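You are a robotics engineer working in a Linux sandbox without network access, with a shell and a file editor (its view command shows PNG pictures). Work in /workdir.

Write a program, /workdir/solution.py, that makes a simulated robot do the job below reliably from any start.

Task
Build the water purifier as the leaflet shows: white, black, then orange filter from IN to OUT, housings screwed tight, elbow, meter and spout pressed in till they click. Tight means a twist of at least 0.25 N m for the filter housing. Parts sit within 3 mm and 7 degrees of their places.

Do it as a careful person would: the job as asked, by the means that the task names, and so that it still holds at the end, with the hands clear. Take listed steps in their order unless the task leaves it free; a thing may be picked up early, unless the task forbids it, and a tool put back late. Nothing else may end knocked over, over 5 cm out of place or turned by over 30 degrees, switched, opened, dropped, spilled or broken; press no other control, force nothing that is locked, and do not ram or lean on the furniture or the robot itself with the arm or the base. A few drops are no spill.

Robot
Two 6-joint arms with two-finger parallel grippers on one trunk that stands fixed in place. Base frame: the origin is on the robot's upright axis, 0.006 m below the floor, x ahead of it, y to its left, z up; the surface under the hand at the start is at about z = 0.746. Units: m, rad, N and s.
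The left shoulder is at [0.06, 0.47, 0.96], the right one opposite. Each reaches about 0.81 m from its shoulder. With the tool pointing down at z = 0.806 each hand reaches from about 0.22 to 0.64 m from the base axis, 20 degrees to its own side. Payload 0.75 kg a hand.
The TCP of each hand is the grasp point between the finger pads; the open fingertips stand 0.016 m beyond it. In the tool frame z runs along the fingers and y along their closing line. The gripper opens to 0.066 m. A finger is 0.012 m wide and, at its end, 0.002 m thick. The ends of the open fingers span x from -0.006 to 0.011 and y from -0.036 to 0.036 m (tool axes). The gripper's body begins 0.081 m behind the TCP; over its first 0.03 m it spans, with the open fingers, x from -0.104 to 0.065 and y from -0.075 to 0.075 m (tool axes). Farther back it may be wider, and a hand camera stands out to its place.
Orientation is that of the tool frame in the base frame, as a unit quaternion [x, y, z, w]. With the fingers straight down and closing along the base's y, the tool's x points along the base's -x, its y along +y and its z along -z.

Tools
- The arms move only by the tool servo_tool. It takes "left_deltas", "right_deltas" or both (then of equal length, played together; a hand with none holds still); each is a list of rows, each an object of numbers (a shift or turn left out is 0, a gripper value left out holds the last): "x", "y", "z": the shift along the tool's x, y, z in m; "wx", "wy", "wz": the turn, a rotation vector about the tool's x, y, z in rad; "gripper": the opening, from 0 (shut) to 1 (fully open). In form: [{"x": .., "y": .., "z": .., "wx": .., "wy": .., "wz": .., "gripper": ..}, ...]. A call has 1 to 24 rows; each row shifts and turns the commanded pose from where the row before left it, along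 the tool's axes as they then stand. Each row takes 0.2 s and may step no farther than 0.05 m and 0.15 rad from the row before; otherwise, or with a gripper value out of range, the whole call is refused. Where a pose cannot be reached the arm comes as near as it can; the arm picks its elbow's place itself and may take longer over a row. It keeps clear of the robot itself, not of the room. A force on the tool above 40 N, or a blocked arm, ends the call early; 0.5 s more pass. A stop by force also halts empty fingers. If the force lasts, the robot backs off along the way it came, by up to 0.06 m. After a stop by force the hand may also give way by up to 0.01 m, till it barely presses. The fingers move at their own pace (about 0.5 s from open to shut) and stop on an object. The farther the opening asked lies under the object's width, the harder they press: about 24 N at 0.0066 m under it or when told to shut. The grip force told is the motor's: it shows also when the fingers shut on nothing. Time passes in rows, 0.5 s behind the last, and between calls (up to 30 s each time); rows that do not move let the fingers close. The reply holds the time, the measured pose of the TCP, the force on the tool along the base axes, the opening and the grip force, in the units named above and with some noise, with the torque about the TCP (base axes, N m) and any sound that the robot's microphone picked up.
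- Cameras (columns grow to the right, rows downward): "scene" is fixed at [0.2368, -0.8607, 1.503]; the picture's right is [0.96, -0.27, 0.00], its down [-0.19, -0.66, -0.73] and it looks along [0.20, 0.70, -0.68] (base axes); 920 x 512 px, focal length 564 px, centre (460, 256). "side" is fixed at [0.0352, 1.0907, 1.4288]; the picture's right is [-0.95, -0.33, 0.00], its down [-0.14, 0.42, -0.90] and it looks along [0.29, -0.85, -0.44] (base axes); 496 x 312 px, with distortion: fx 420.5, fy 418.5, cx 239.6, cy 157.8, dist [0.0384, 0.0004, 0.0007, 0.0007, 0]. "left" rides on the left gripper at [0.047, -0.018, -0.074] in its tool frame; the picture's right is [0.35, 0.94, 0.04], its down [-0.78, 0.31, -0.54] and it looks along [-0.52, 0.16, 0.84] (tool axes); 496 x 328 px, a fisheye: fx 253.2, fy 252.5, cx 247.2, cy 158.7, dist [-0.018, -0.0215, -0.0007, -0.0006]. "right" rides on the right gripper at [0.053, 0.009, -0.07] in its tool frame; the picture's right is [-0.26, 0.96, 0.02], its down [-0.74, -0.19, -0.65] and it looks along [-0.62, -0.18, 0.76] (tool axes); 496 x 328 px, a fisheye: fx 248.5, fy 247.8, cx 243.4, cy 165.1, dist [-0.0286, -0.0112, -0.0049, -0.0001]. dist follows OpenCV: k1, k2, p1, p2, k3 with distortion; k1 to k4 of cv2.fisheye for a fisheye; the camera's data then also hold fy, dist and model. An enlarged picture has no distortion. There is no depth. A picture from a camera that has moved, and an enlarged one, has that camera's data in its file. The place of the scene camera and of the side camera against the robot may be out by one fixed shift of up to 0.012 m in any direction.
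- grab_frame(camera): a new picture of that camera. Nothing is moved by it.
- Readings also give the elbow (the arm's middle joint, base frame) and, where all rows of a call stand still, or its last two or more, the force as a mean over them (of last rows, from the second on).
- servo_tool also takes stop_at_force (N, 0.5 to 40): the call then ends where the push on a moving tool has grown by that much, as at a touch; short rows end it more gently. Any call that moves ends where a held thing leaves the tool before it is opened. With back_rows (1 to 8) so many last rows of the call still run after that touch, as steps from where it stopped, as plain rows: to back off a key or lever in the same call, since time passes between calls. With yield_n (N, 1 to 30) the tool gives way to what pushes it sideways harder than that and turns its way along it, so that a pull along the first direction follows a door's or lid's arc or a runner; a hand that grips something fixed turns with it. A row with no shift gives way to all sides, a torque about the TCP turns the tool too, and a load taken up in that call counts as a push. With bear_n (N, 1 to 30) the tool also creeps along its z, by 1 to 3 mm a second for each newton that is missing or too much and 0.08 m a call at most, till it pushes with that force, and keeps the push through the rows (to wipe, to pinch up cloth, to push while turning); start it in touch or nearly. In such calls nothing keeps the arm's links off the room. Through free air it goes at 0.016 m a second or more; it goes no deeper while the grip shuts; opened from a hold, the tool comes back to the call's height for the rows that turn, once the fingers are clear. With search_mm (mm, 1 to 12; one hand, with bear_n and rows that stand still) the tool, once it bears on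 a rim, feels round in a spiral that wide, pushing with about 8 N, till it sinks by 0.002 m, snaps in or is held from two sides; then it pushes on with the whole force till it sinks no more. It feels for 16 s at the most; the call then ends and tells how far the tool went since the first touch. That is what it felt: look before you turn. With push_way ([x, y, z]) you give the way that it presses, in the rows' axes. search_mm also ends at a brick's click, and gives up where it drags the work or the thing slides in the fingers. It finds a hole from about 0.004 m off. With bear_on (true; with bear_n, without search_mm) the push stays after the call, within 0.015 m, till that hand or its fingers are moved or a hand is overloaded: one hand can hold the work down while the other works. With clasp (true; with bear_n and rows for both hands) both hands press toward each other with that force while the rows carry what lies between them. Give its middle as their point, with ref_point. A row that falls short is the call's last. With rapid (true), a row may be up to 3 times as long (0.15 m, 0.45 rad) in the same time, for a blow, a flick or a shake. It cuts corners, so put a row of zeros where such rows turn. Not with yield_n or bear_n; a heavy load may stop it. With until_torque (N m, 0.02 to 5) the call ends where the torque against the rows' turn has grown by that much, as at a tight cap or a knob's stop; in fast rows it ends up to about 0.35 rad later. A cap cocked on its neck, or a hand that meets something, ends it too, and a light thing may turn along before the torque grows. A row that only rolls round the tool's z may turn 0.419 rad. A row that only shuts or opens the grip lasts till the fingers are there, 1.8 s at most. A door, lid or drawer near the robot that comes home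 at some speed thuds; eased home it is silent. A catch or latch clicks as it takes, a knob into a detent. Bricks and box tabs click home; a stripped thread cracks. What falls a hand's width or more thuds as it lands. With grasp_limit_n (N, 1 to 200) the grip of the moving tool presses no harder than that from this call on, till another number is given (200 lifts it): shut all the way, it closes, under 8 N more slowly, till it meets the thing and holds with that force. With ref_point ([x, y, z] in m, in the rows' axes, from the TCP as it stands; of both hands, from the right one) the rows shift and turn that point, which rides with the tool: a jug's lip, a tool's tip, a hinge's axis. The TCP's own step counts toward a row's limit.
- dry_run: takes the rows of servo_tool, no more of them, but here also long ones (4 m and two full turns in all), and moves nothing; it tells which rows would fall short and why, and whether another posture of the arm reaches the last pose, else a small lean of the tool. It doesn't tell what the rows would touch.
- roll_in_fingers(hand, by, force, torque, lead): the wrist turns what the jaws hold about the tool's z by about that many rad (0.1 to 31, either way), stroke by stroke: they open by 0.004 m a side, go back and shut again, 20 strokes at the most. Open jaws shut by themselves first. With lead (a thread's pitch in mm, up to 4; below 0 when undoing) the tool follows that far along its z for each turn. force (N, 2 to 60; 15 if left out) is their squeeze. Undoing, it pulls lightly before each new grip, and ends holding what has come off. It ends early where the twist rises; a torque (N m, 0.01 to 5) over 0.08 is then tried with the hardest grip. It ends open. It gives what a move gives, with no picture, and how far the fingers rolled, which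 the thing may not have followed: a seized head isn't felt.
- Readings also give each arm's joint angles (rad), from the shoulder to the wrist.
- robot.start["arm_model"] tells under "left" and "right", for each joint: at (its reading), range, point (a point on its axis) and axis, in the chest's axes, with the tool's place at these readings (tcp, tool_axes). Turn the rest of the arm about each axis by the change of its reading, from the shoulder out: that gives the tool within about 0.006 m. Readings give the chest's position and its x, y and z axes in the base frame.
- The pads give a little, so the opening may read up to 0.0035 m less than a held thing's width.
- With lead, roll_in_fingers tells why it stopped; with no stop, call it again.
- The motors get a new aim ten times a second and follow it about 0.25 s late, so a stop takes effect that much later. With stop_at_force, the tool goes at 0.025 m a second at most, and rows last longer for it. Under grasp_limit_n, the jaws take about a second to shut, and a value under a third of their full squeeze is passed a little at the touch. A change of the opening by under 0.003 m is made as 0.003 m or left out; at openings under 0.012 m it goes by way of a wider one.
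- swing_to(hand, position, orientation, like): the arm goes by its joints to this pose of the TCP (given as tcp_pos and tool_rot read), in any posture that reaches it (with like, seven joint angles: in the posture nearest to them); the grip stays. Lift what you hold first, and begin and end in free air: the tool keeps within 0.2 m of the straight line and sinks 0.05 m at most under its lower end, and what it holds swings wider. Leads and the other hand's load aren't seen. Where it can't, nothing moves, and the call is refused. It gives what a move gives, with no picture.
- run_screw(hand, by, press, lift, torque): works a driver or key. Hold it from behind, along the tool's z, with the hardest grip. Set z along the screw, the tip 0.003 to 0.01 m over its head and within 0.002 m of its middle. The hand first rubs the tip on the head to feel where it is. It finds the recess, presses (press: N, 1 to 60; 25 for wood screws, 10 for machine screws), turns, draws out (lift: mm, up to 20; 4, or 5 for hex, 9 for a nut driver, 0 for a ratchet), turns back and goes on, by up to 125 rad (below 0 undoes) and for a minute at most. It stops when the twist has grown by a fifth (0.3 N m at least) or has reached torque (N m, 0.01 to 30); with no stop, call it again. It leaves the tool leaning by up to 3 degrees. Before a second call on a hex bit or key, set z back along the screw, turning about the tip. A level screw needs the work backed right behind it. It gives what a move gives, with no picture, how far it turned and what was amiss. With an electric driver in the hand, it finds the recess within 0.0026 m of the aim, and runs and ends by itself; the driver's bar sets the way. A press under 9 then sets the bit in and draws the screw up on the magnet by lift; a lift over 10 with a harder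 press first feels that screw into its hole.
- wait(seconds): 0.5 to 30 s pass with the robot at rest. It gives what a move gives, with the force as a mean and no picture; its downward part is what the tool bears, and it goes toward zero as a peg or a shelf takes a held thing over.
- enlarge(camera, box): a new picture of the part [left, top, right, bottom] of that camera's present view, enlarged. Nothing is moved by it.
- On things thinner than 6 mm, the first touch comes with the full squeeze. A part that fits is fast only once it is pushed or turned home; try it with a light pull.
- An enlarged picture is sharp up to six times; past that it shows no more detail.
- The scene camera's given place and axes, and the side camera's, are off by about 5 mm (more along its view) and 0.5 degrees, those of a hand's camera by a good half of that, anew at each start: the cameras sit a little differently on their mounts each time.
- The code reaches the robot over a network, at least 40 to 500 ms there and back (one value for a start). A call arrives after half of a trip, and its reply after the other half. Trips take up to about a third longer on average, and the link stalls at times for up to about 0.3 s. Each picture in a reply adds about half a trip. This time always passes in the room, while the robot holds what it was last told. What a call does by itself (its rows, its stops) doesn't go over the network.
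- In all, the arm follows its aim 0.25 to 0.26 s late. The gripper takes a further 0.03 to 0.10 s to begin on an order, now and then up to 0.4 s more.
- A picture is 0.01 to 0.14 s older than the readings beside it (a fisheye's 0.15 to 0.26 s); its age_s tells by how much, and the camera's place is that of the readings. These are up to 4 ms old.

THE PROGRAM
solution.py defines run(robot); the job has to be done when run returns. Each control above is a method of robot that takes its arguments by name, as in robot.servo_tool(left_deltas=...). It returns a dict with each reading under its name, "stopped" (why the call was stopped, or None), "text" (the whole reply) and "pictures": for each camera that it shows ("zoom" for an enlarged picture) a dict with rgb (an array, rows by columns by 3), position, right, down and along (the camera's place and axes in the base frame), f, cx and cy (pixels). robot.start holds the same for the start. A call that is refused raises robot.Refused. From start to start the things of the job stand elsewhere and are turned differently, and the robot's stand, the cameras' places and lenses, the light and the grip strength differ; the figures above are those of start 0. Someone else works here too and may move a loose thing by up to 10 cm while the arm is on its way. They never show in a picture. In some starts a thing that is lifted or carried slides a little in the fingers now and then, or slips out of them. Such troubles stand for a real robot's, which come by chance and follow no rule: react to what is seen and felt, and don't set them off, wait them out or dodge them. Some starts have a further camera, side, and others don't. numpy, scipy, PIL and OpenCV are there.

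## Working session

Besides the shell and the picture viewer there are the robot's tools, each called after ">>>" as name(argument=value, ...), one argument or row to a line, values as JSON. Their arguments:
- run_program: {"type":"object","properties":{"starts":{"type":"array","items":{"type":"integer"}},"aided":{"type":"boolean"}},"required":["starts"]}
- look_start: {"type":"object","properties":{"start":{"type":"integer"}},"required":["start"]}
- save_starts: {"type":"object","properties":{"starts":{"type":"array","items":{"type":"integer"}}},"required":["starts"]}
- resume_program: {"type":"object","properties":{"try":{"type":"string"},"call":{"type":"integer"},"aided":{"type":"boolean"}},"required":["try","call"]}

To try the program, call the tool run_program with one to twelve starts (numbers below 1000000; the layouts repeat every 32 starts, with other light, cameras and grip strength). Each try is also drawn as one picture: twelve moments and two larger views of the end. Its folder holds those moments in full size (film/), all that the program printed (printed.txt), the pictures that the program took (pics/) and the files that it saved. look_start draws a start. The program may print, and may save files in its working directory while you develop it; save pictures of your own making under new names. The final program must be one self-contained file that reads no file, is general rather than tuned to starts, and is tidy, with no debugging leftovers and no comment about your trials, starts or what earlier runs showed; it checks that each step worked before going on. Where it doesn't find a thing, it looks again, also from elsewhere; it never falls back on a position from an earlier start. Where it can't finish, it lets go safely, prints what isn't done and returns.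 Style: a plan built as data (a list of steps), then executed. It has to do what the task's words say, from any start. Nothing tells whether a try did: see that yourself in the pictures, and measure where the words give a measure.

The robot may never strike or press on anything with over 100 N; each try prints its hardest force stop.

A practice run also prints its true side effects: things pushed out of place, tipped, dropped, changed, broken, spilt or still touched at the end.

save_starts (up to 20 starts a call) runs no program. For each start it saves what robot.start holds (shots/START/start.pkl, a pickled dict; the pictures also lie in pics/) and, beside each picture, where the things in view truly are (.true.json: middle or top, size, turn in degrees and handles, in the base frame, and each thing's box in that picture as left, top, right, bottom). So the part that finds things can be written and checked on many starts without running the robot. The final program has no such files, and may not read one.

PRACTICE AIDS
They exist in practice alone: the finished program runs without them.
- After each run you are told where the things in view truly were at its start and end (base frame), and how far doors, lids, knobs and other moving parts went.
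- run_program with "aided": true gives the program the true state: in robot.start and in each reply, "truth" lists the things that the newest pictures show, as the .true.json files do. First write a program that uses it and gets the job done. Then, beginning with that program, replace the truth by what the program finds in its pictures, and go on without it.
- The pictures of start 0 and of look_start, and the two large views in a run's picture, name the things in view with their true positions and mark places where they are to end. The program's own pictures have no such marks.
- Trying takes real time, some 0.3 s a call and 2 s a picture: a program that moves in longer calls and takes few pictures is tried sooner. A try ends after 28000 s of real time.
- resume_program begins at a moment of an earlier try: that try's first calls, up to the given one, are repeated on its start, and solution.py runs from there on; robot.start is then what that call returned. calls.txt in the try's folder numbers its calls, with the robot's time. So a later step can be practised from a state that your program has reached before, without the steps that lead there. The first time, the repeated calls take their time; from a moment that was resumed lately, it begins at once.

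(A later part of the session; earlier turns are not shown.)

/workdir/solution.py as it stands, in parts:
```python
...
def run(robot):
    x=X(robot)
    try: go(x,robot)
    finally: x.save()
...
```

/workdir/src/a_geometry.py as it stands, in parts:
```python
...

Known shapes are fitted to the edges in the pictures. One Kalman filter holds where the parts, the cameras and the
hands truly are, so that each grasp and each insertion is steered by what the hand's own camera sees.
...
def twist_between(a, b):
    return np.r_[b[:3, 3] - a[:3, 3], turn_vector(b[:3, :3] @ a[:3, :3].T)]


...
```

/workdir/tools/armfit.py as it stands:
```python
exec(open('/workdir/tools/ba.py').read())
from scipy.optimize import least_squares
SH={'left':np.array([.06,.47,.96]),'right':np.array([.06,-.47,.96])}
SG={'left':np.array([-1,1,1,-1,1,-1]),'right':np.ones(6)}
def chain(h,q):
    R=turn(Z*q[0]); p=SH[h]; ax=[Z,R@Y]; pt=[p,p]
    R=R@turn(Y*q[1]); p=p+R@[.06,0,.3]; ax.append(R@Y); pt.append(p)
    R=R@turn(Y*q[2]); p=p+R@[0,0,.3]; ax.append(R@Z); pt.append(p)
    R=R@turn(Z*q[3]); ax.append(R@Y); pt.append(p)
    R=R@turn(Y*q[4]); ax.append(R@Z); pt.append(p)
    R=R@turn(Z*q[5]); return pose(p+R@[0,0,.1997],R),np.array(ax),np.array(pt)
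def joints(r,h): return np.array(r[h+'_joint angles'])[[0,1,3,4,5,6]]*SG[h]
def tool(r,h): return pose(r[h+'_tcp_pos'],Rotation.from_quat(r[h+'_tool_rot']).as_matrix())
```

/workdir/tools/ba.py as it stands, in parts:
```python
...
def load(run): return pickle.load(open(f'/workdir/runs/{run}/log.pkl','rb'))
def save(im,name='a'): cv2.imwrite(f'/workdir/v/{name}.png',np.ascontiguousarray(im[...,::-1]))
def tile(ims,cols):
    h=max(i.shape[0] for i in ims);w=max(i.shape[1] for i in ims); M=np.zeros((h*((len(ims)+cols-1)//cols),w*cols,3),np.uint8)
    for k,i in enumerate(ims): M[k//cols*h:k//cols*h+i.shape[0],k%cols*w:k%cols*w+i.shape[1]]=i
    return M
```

```bash
cd /workdir; cat > /tmp/s.py <<'E'
exec(open('/workdir/tools/ba.py').read())
ims=[]
for run in('005_start0','005_start7'):
    L=load(run)
    for i,e in enumerate(L):
        if e['name']=='enlarge' and e['tag'] not in('cal','grip','leaf'):
            im=cv2.resize(e['r']['pictures']['zoom']['rgb'],(200,200),interpolation=cv2.INTER_AREA).copy()
            cv2.putText(im,f"{run[-1]}:{i} {e['tag'][:14]}",(2,12),0,.4,(255,255,0),1); ims.append(im)
print(len(ims)); save(tile(ims,9))
E
python3 /tmp/s.py
```

```text
57
```

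View /workdir/v/a.png

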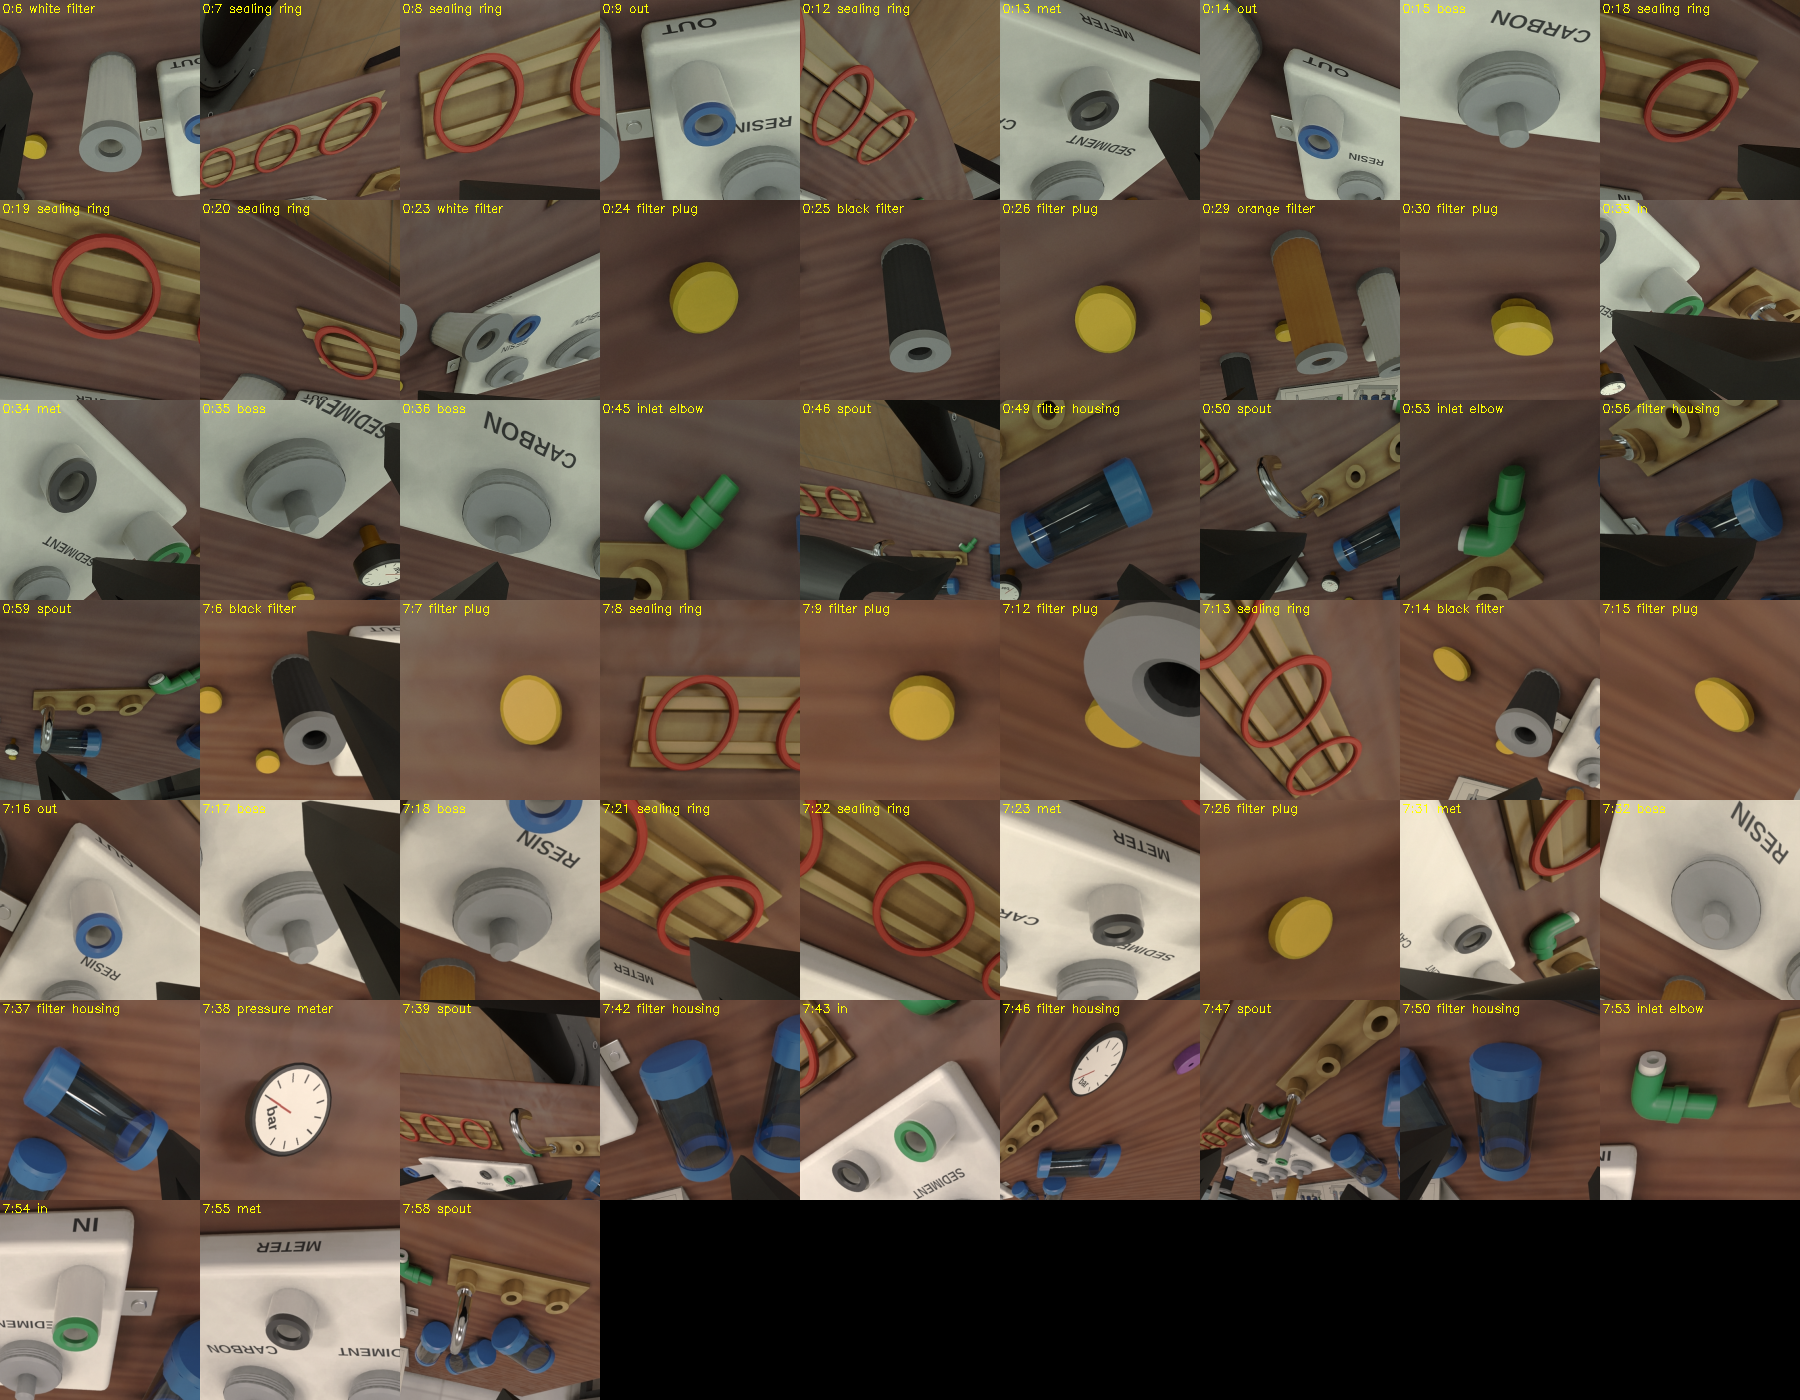

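```bash
cd /workdir; cat > /tmp/s.py <<'E'
exec(open('/workdir/tools/ba.py').read())
ims=[]
for run in('004_start0','004_start7','004_start9'):
    L=load(run)
    for i,e in enumerate(L):
        if e['name']=='enlarge' and e['tag'] in('inlet strainer','flow restrictor','pressure meter','inlet elbow','spout'):
            im=e['r']['pictures']['zoom']['rgb']; h,w=im.shape[:2]; k=min(h,w)//2*3//4
            im=cv2.resize(im[h//2-k:h//2+k,w//2-k:w//2+k],(300,300),interpolation=cv2.INTER_CUBIC).copy()
            cv2.putText(im,f"{run[-1]}:{i} {e['tag'][:14]}",(2,12),0,.4,(255,255,0),1); ims.append(im)
print(len(ims)); save(tile(ims,6))
ims=[]
for run in('005_start0','005_start7'):
    L=load(run)
    for i,e in enumerate(L):
        if e['name']=='enlarge' and e['tag']=='grip' and len(ims)<10:
            im=e['r']['pictures']['zoom']['rgb']; h,w=im.shape[:2]; k=min(h,w)//2
            im=cv2.resize(im[h//2-k:h//2+k,w//2-k:w//2+k],(360,360),interpolation=cv2.INTER_AREA).copy()
            im=(255*(im/255.)**.6).astype(np.uint8)
            cv2.putText(im,f"{run[-1]}:{i} {e['k']['camera']}",(2,12),0,.4,(255,255,0),1); ims.append(im)
save(tile(ims,5),'b')
E
python3 /tmp/s.py
```

```text
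12
```

View /workdir/v/a.png

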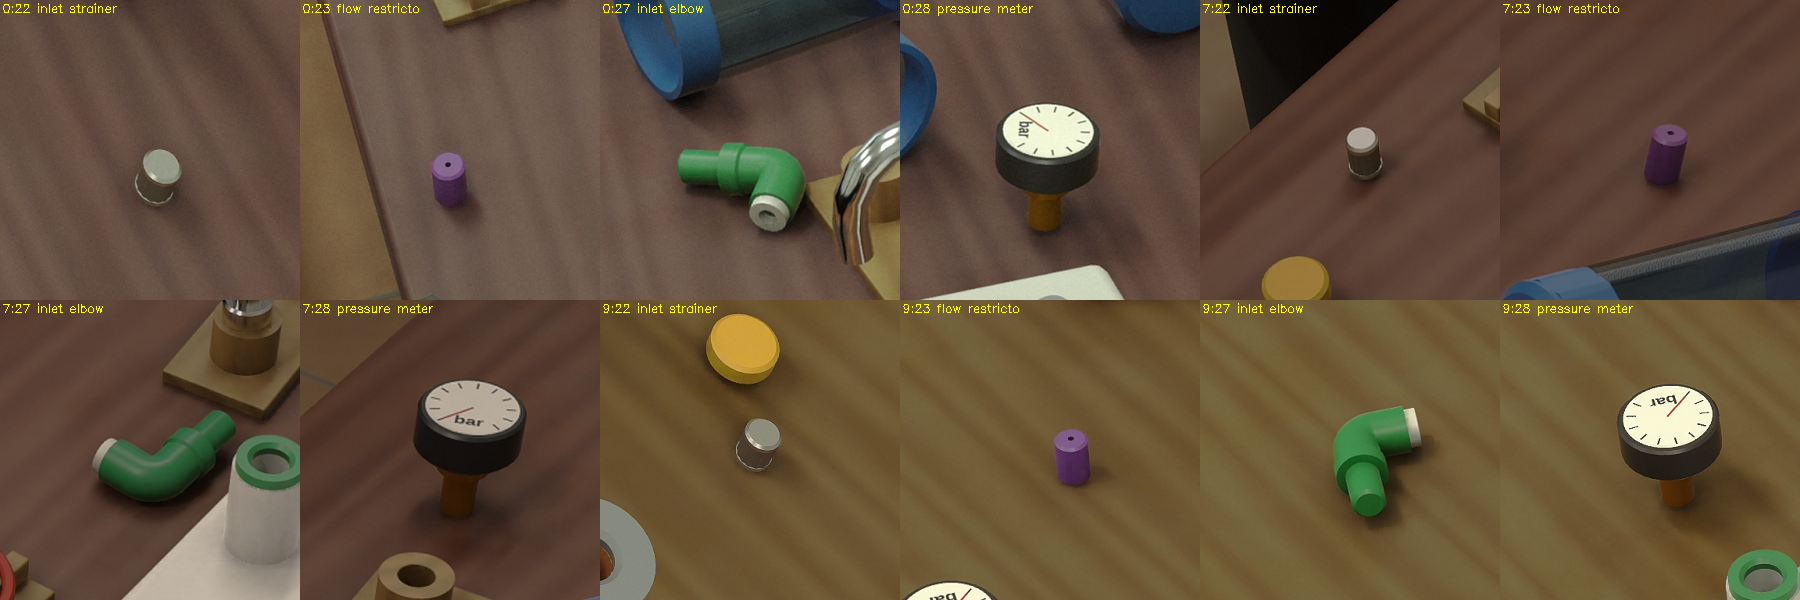

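View /workdir/v/b.png

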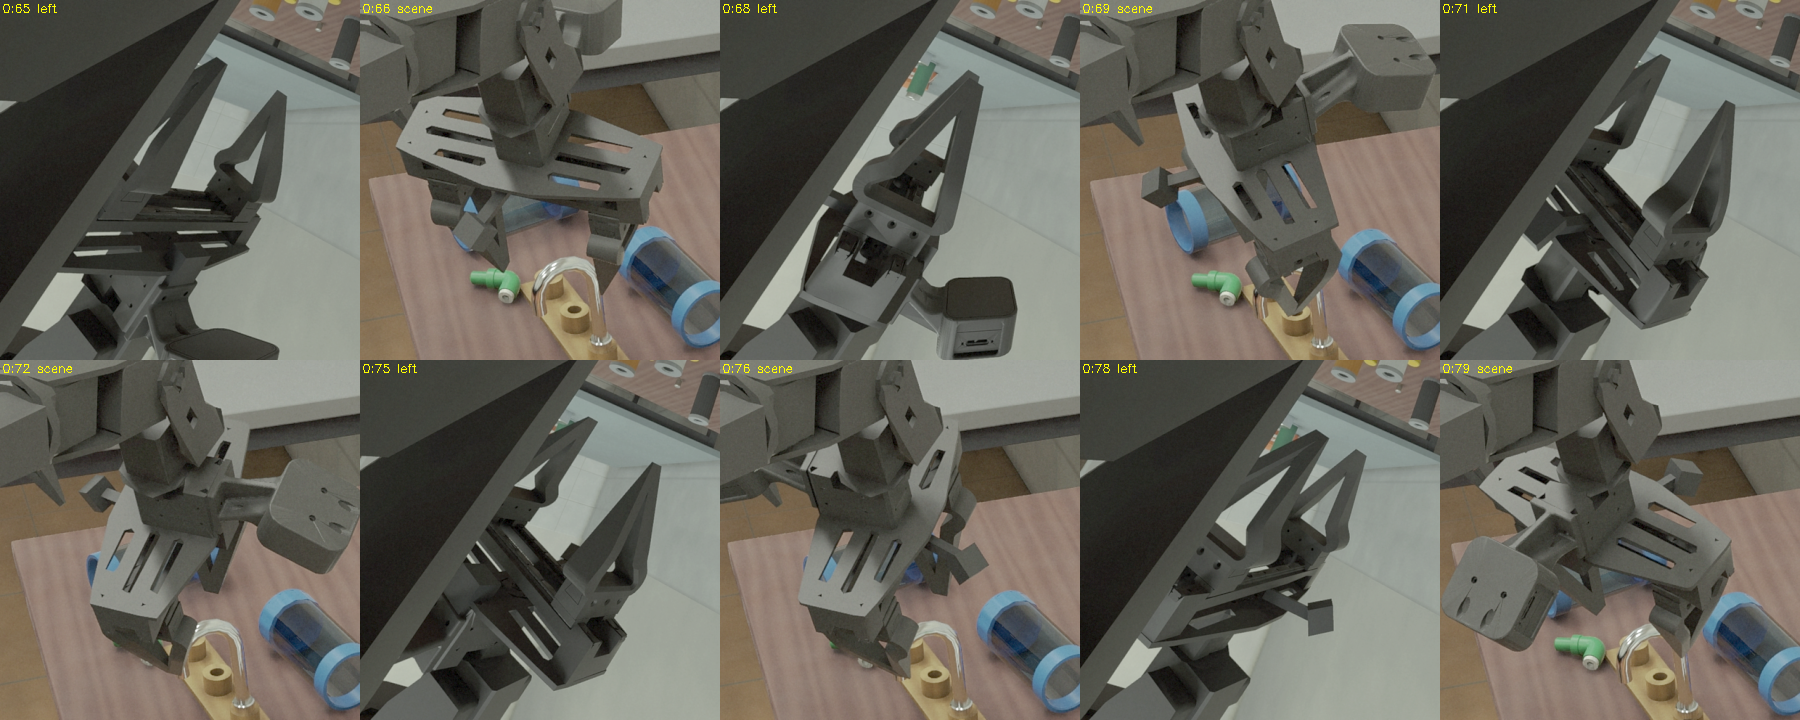

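```bash
cd /workdir; cat > /tmp/s.py <<'E'
exec(open('/workdir/tools/armfit.py').read())
np.set_printoptions(precision=5)
L=load('005_start0')
for e in L[:8]:
    r=e['r']
    if 'time' in r:
        print(e['name'],r['right_tcp_pos'],r['right_tool_rot'],r['right_joint angles'],r['right_opening'])
        print('   ',twist_between(chain('right',joints(r,'right'))[0],tool(r,'right'))*1000)
    else:
        c=r['pictures']['zoom']; print(e['tag'],e['k'],{k:v for k,v in c.items() if k!='rgb'})
print({k:v for k,v in L[0]['r']['pictures']['side'].items() if k!='rgb'})
print(L[0]['r']['arm_model']['right'])
print(L[3]['r']['text'])
E
python3 /tmp/s.py | cut -c1-900
```

```text
start [0.348, -0.231, 1.074] [-0.001, 1.0, -0.005, -0.006] [0.693, 0.063, 0.0, 1.449, 0.0, 1.648, 0.689] 0.066
    [-0.17237 -0.29608  0.41009  1.72156 -2.1934  -1.99932]
swing_to [0.2023, -0.7021, 1.095] [0.5, 0.866, 0.003, -0.008] [-1.019, -0.272, 0.0, 1.744, -0.003, 1.686, 0.028] 0.066
    [-0.02011  0.23223 -0.00863  0.78697 -0.28421  0.0913 ]
swing_to [0.2023, -0.702, 1.095] [0.5, 0.866, 0.003, -0.008] [-1.019, -0.272, 0.0, 1.744, -0.003, 1.688, 0.028] 0.066
    [ 0.18911 -0.00792 -0.01558 -0.91645 -1.33221  0.09661]
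swing_to [0.3497, -0.3011, 1.0273] [-0.34, 0.94, -0.001, -0.005] [0.529, -0.066, 0.0, 1.758, 0.0, 1.461, -0.168] 0.066
    [-0.03179 -0.46981 -0.04481  0.44605 -1.13707 -2.87573]
servo_tool [0.3586, -0.2989, 0.9261] [-0.094, 0.996, -0.001, -0.002] [0.52, 0.051, 0.0, 1.97, 0.0, 1.124, 0.332] 0.066
    [-0.48733 -0.14599 -0.20774 -0.67227  0.8362   0.19786]
cal {'camera': 'right', 'box': [60, 10, 436, 318]} {'position': array([ 0.3049, -0.3003,  0.9966]), 'right': array([ 0.0812,  0.9965, -0.0188]), 'down': array([ 0.759 , -0.0496,  0.6492]), 'along': array([ 0.6461, -0.0671, -0.7603]), 'f': 191.6, 'cx': 235.3, 'cy': 250.4, 'age_s': 0.221}
white filter {'camera': 'right', 'box': [165, 80, 302, 216]} {'position': array([ 0.3049, -0.3003,  0.9966]), 'right': array([ 0.0812,  0.9965, -0.0188]), 'down': array([ 0.759 , -0.0496,  0.6492]), 'along': array([ 0.6461, -0.0671, -0.7603]), 'f': 833.4, 'cx': 286.0, 'cy': 313.3, 'age_s': 0.218}
sealing ring {'camera': 'right', 'box': [375, 4, 460, 89]} {'position': array([ 0.3049, -0.3003,  0.9966]), 'right': array([ 0.0812,  0.9965, -0.0188]), 'down': array([ 0.759 , -0.0496,  0.6492]), 'along': array([ 0.6461, -0.0671, -0.7603]), 'f': 277.7, 'cx': -99.8, 'cy': 595.4, 'age_s': 0.214}
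{'position': array([0.0352, 1.0907, 1.4288]), 'right': array([-0.9454, -0.3258,  0.    ]), 'down': array([-0.1446,  0.4196, -0.8961]), 'along': array([ 0.292 , -0.8472, -0.4438]), 'f': 420.5, 'cx': 239.6, 'cy': 157.8, 'fy': 418.5, 'dist': array([0.0384, 0.0004, 0.0007, 0.0007, 0.    ]), 'model': 'radial', 'age_s': 0.04}
{'at': [0.69307, 0.06196, 0.0, 1.44897, -0.00017, 1.64742, 0.68993], 'range': [[-3.05433, 3.05433], [-1.81514, 1.22173], [0.0, 0.0], [0.03491, 3.10669], [-3.05433, 3.05433], [-1.8326, 2.19911], [-3.05433, 3.05433]], 'point': [[0.06, -0.47, -0.048], [0.06, -0.47, 0.0], [0.06, -0.47, 0.0], [0.12, -0.4202, 0.2957], [0.2736, -0.2926, 0.3077], [0.3504, -0.2288, 0.3137], [0.3491, -0.23, 0.2089]], 'axis': [[0.0, 0.0, 1.0], [-0.6389, 0.7693, 0.0], [0.0, 0.0, 0.0], [-0.6389, 0.7693, 0.0], [0.7679, 0.6377, 0.0598], [-0.6389, 0.7693, -0.0002], [-0.0128, -0.011, -0.9999]], 'slides': [False, False, False, False, False, False, False], 'tcp': [0.3479, -0.231, 0.114], 'tool_axes': [[-0.9999, -0.0023, 0.0121], [-0.0024, 0.9999, -0.0109], [-0.012, -0.011, -0.9999]]}
time: 8.3
left_tcp_pos: [0.2013, 0.7016, 1.0957]
left_tool_rot: [-0.499, 0.866, -0.005, -0.007]
left_contact_force: [4.1, 7.2, 5.0]
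left_wrist_torque: [-0.14, 0.15, 0.0]
left_opening: 0.066
left_finger_force: 0.1
left_joint angles: [-1.025, -0.272, 0.0, 1.742, 0.002, 1.691, 0.021]
left_elbow: [0.0479, 0.45, 1.265]
right_tcp_pos: [0.3497, -0.3011, 1.0273]
right_tool_rot: [-0.34, 0.94, -0.001, -0.005]
right_contact_force: [-3.6, -2.3, -0.4]
right_wrist_torque: [0.09, -0.19, 0.02]
right_opening: 0.066
right_finger_force: 0.0
right_joint angles: [0.529, -0.066, 0.0, 1.758, 0.0, 1.461, -0.168]
right_elbow: [0.0937, -0.4501, 1.2629]
chest position: [-0.0001, 0.0, 0.9599]
chest axes: [[1.0, 0.0, 0.0], [0.0, 1.0, 0.0], [0.0, 0.0, 1.0]]
```

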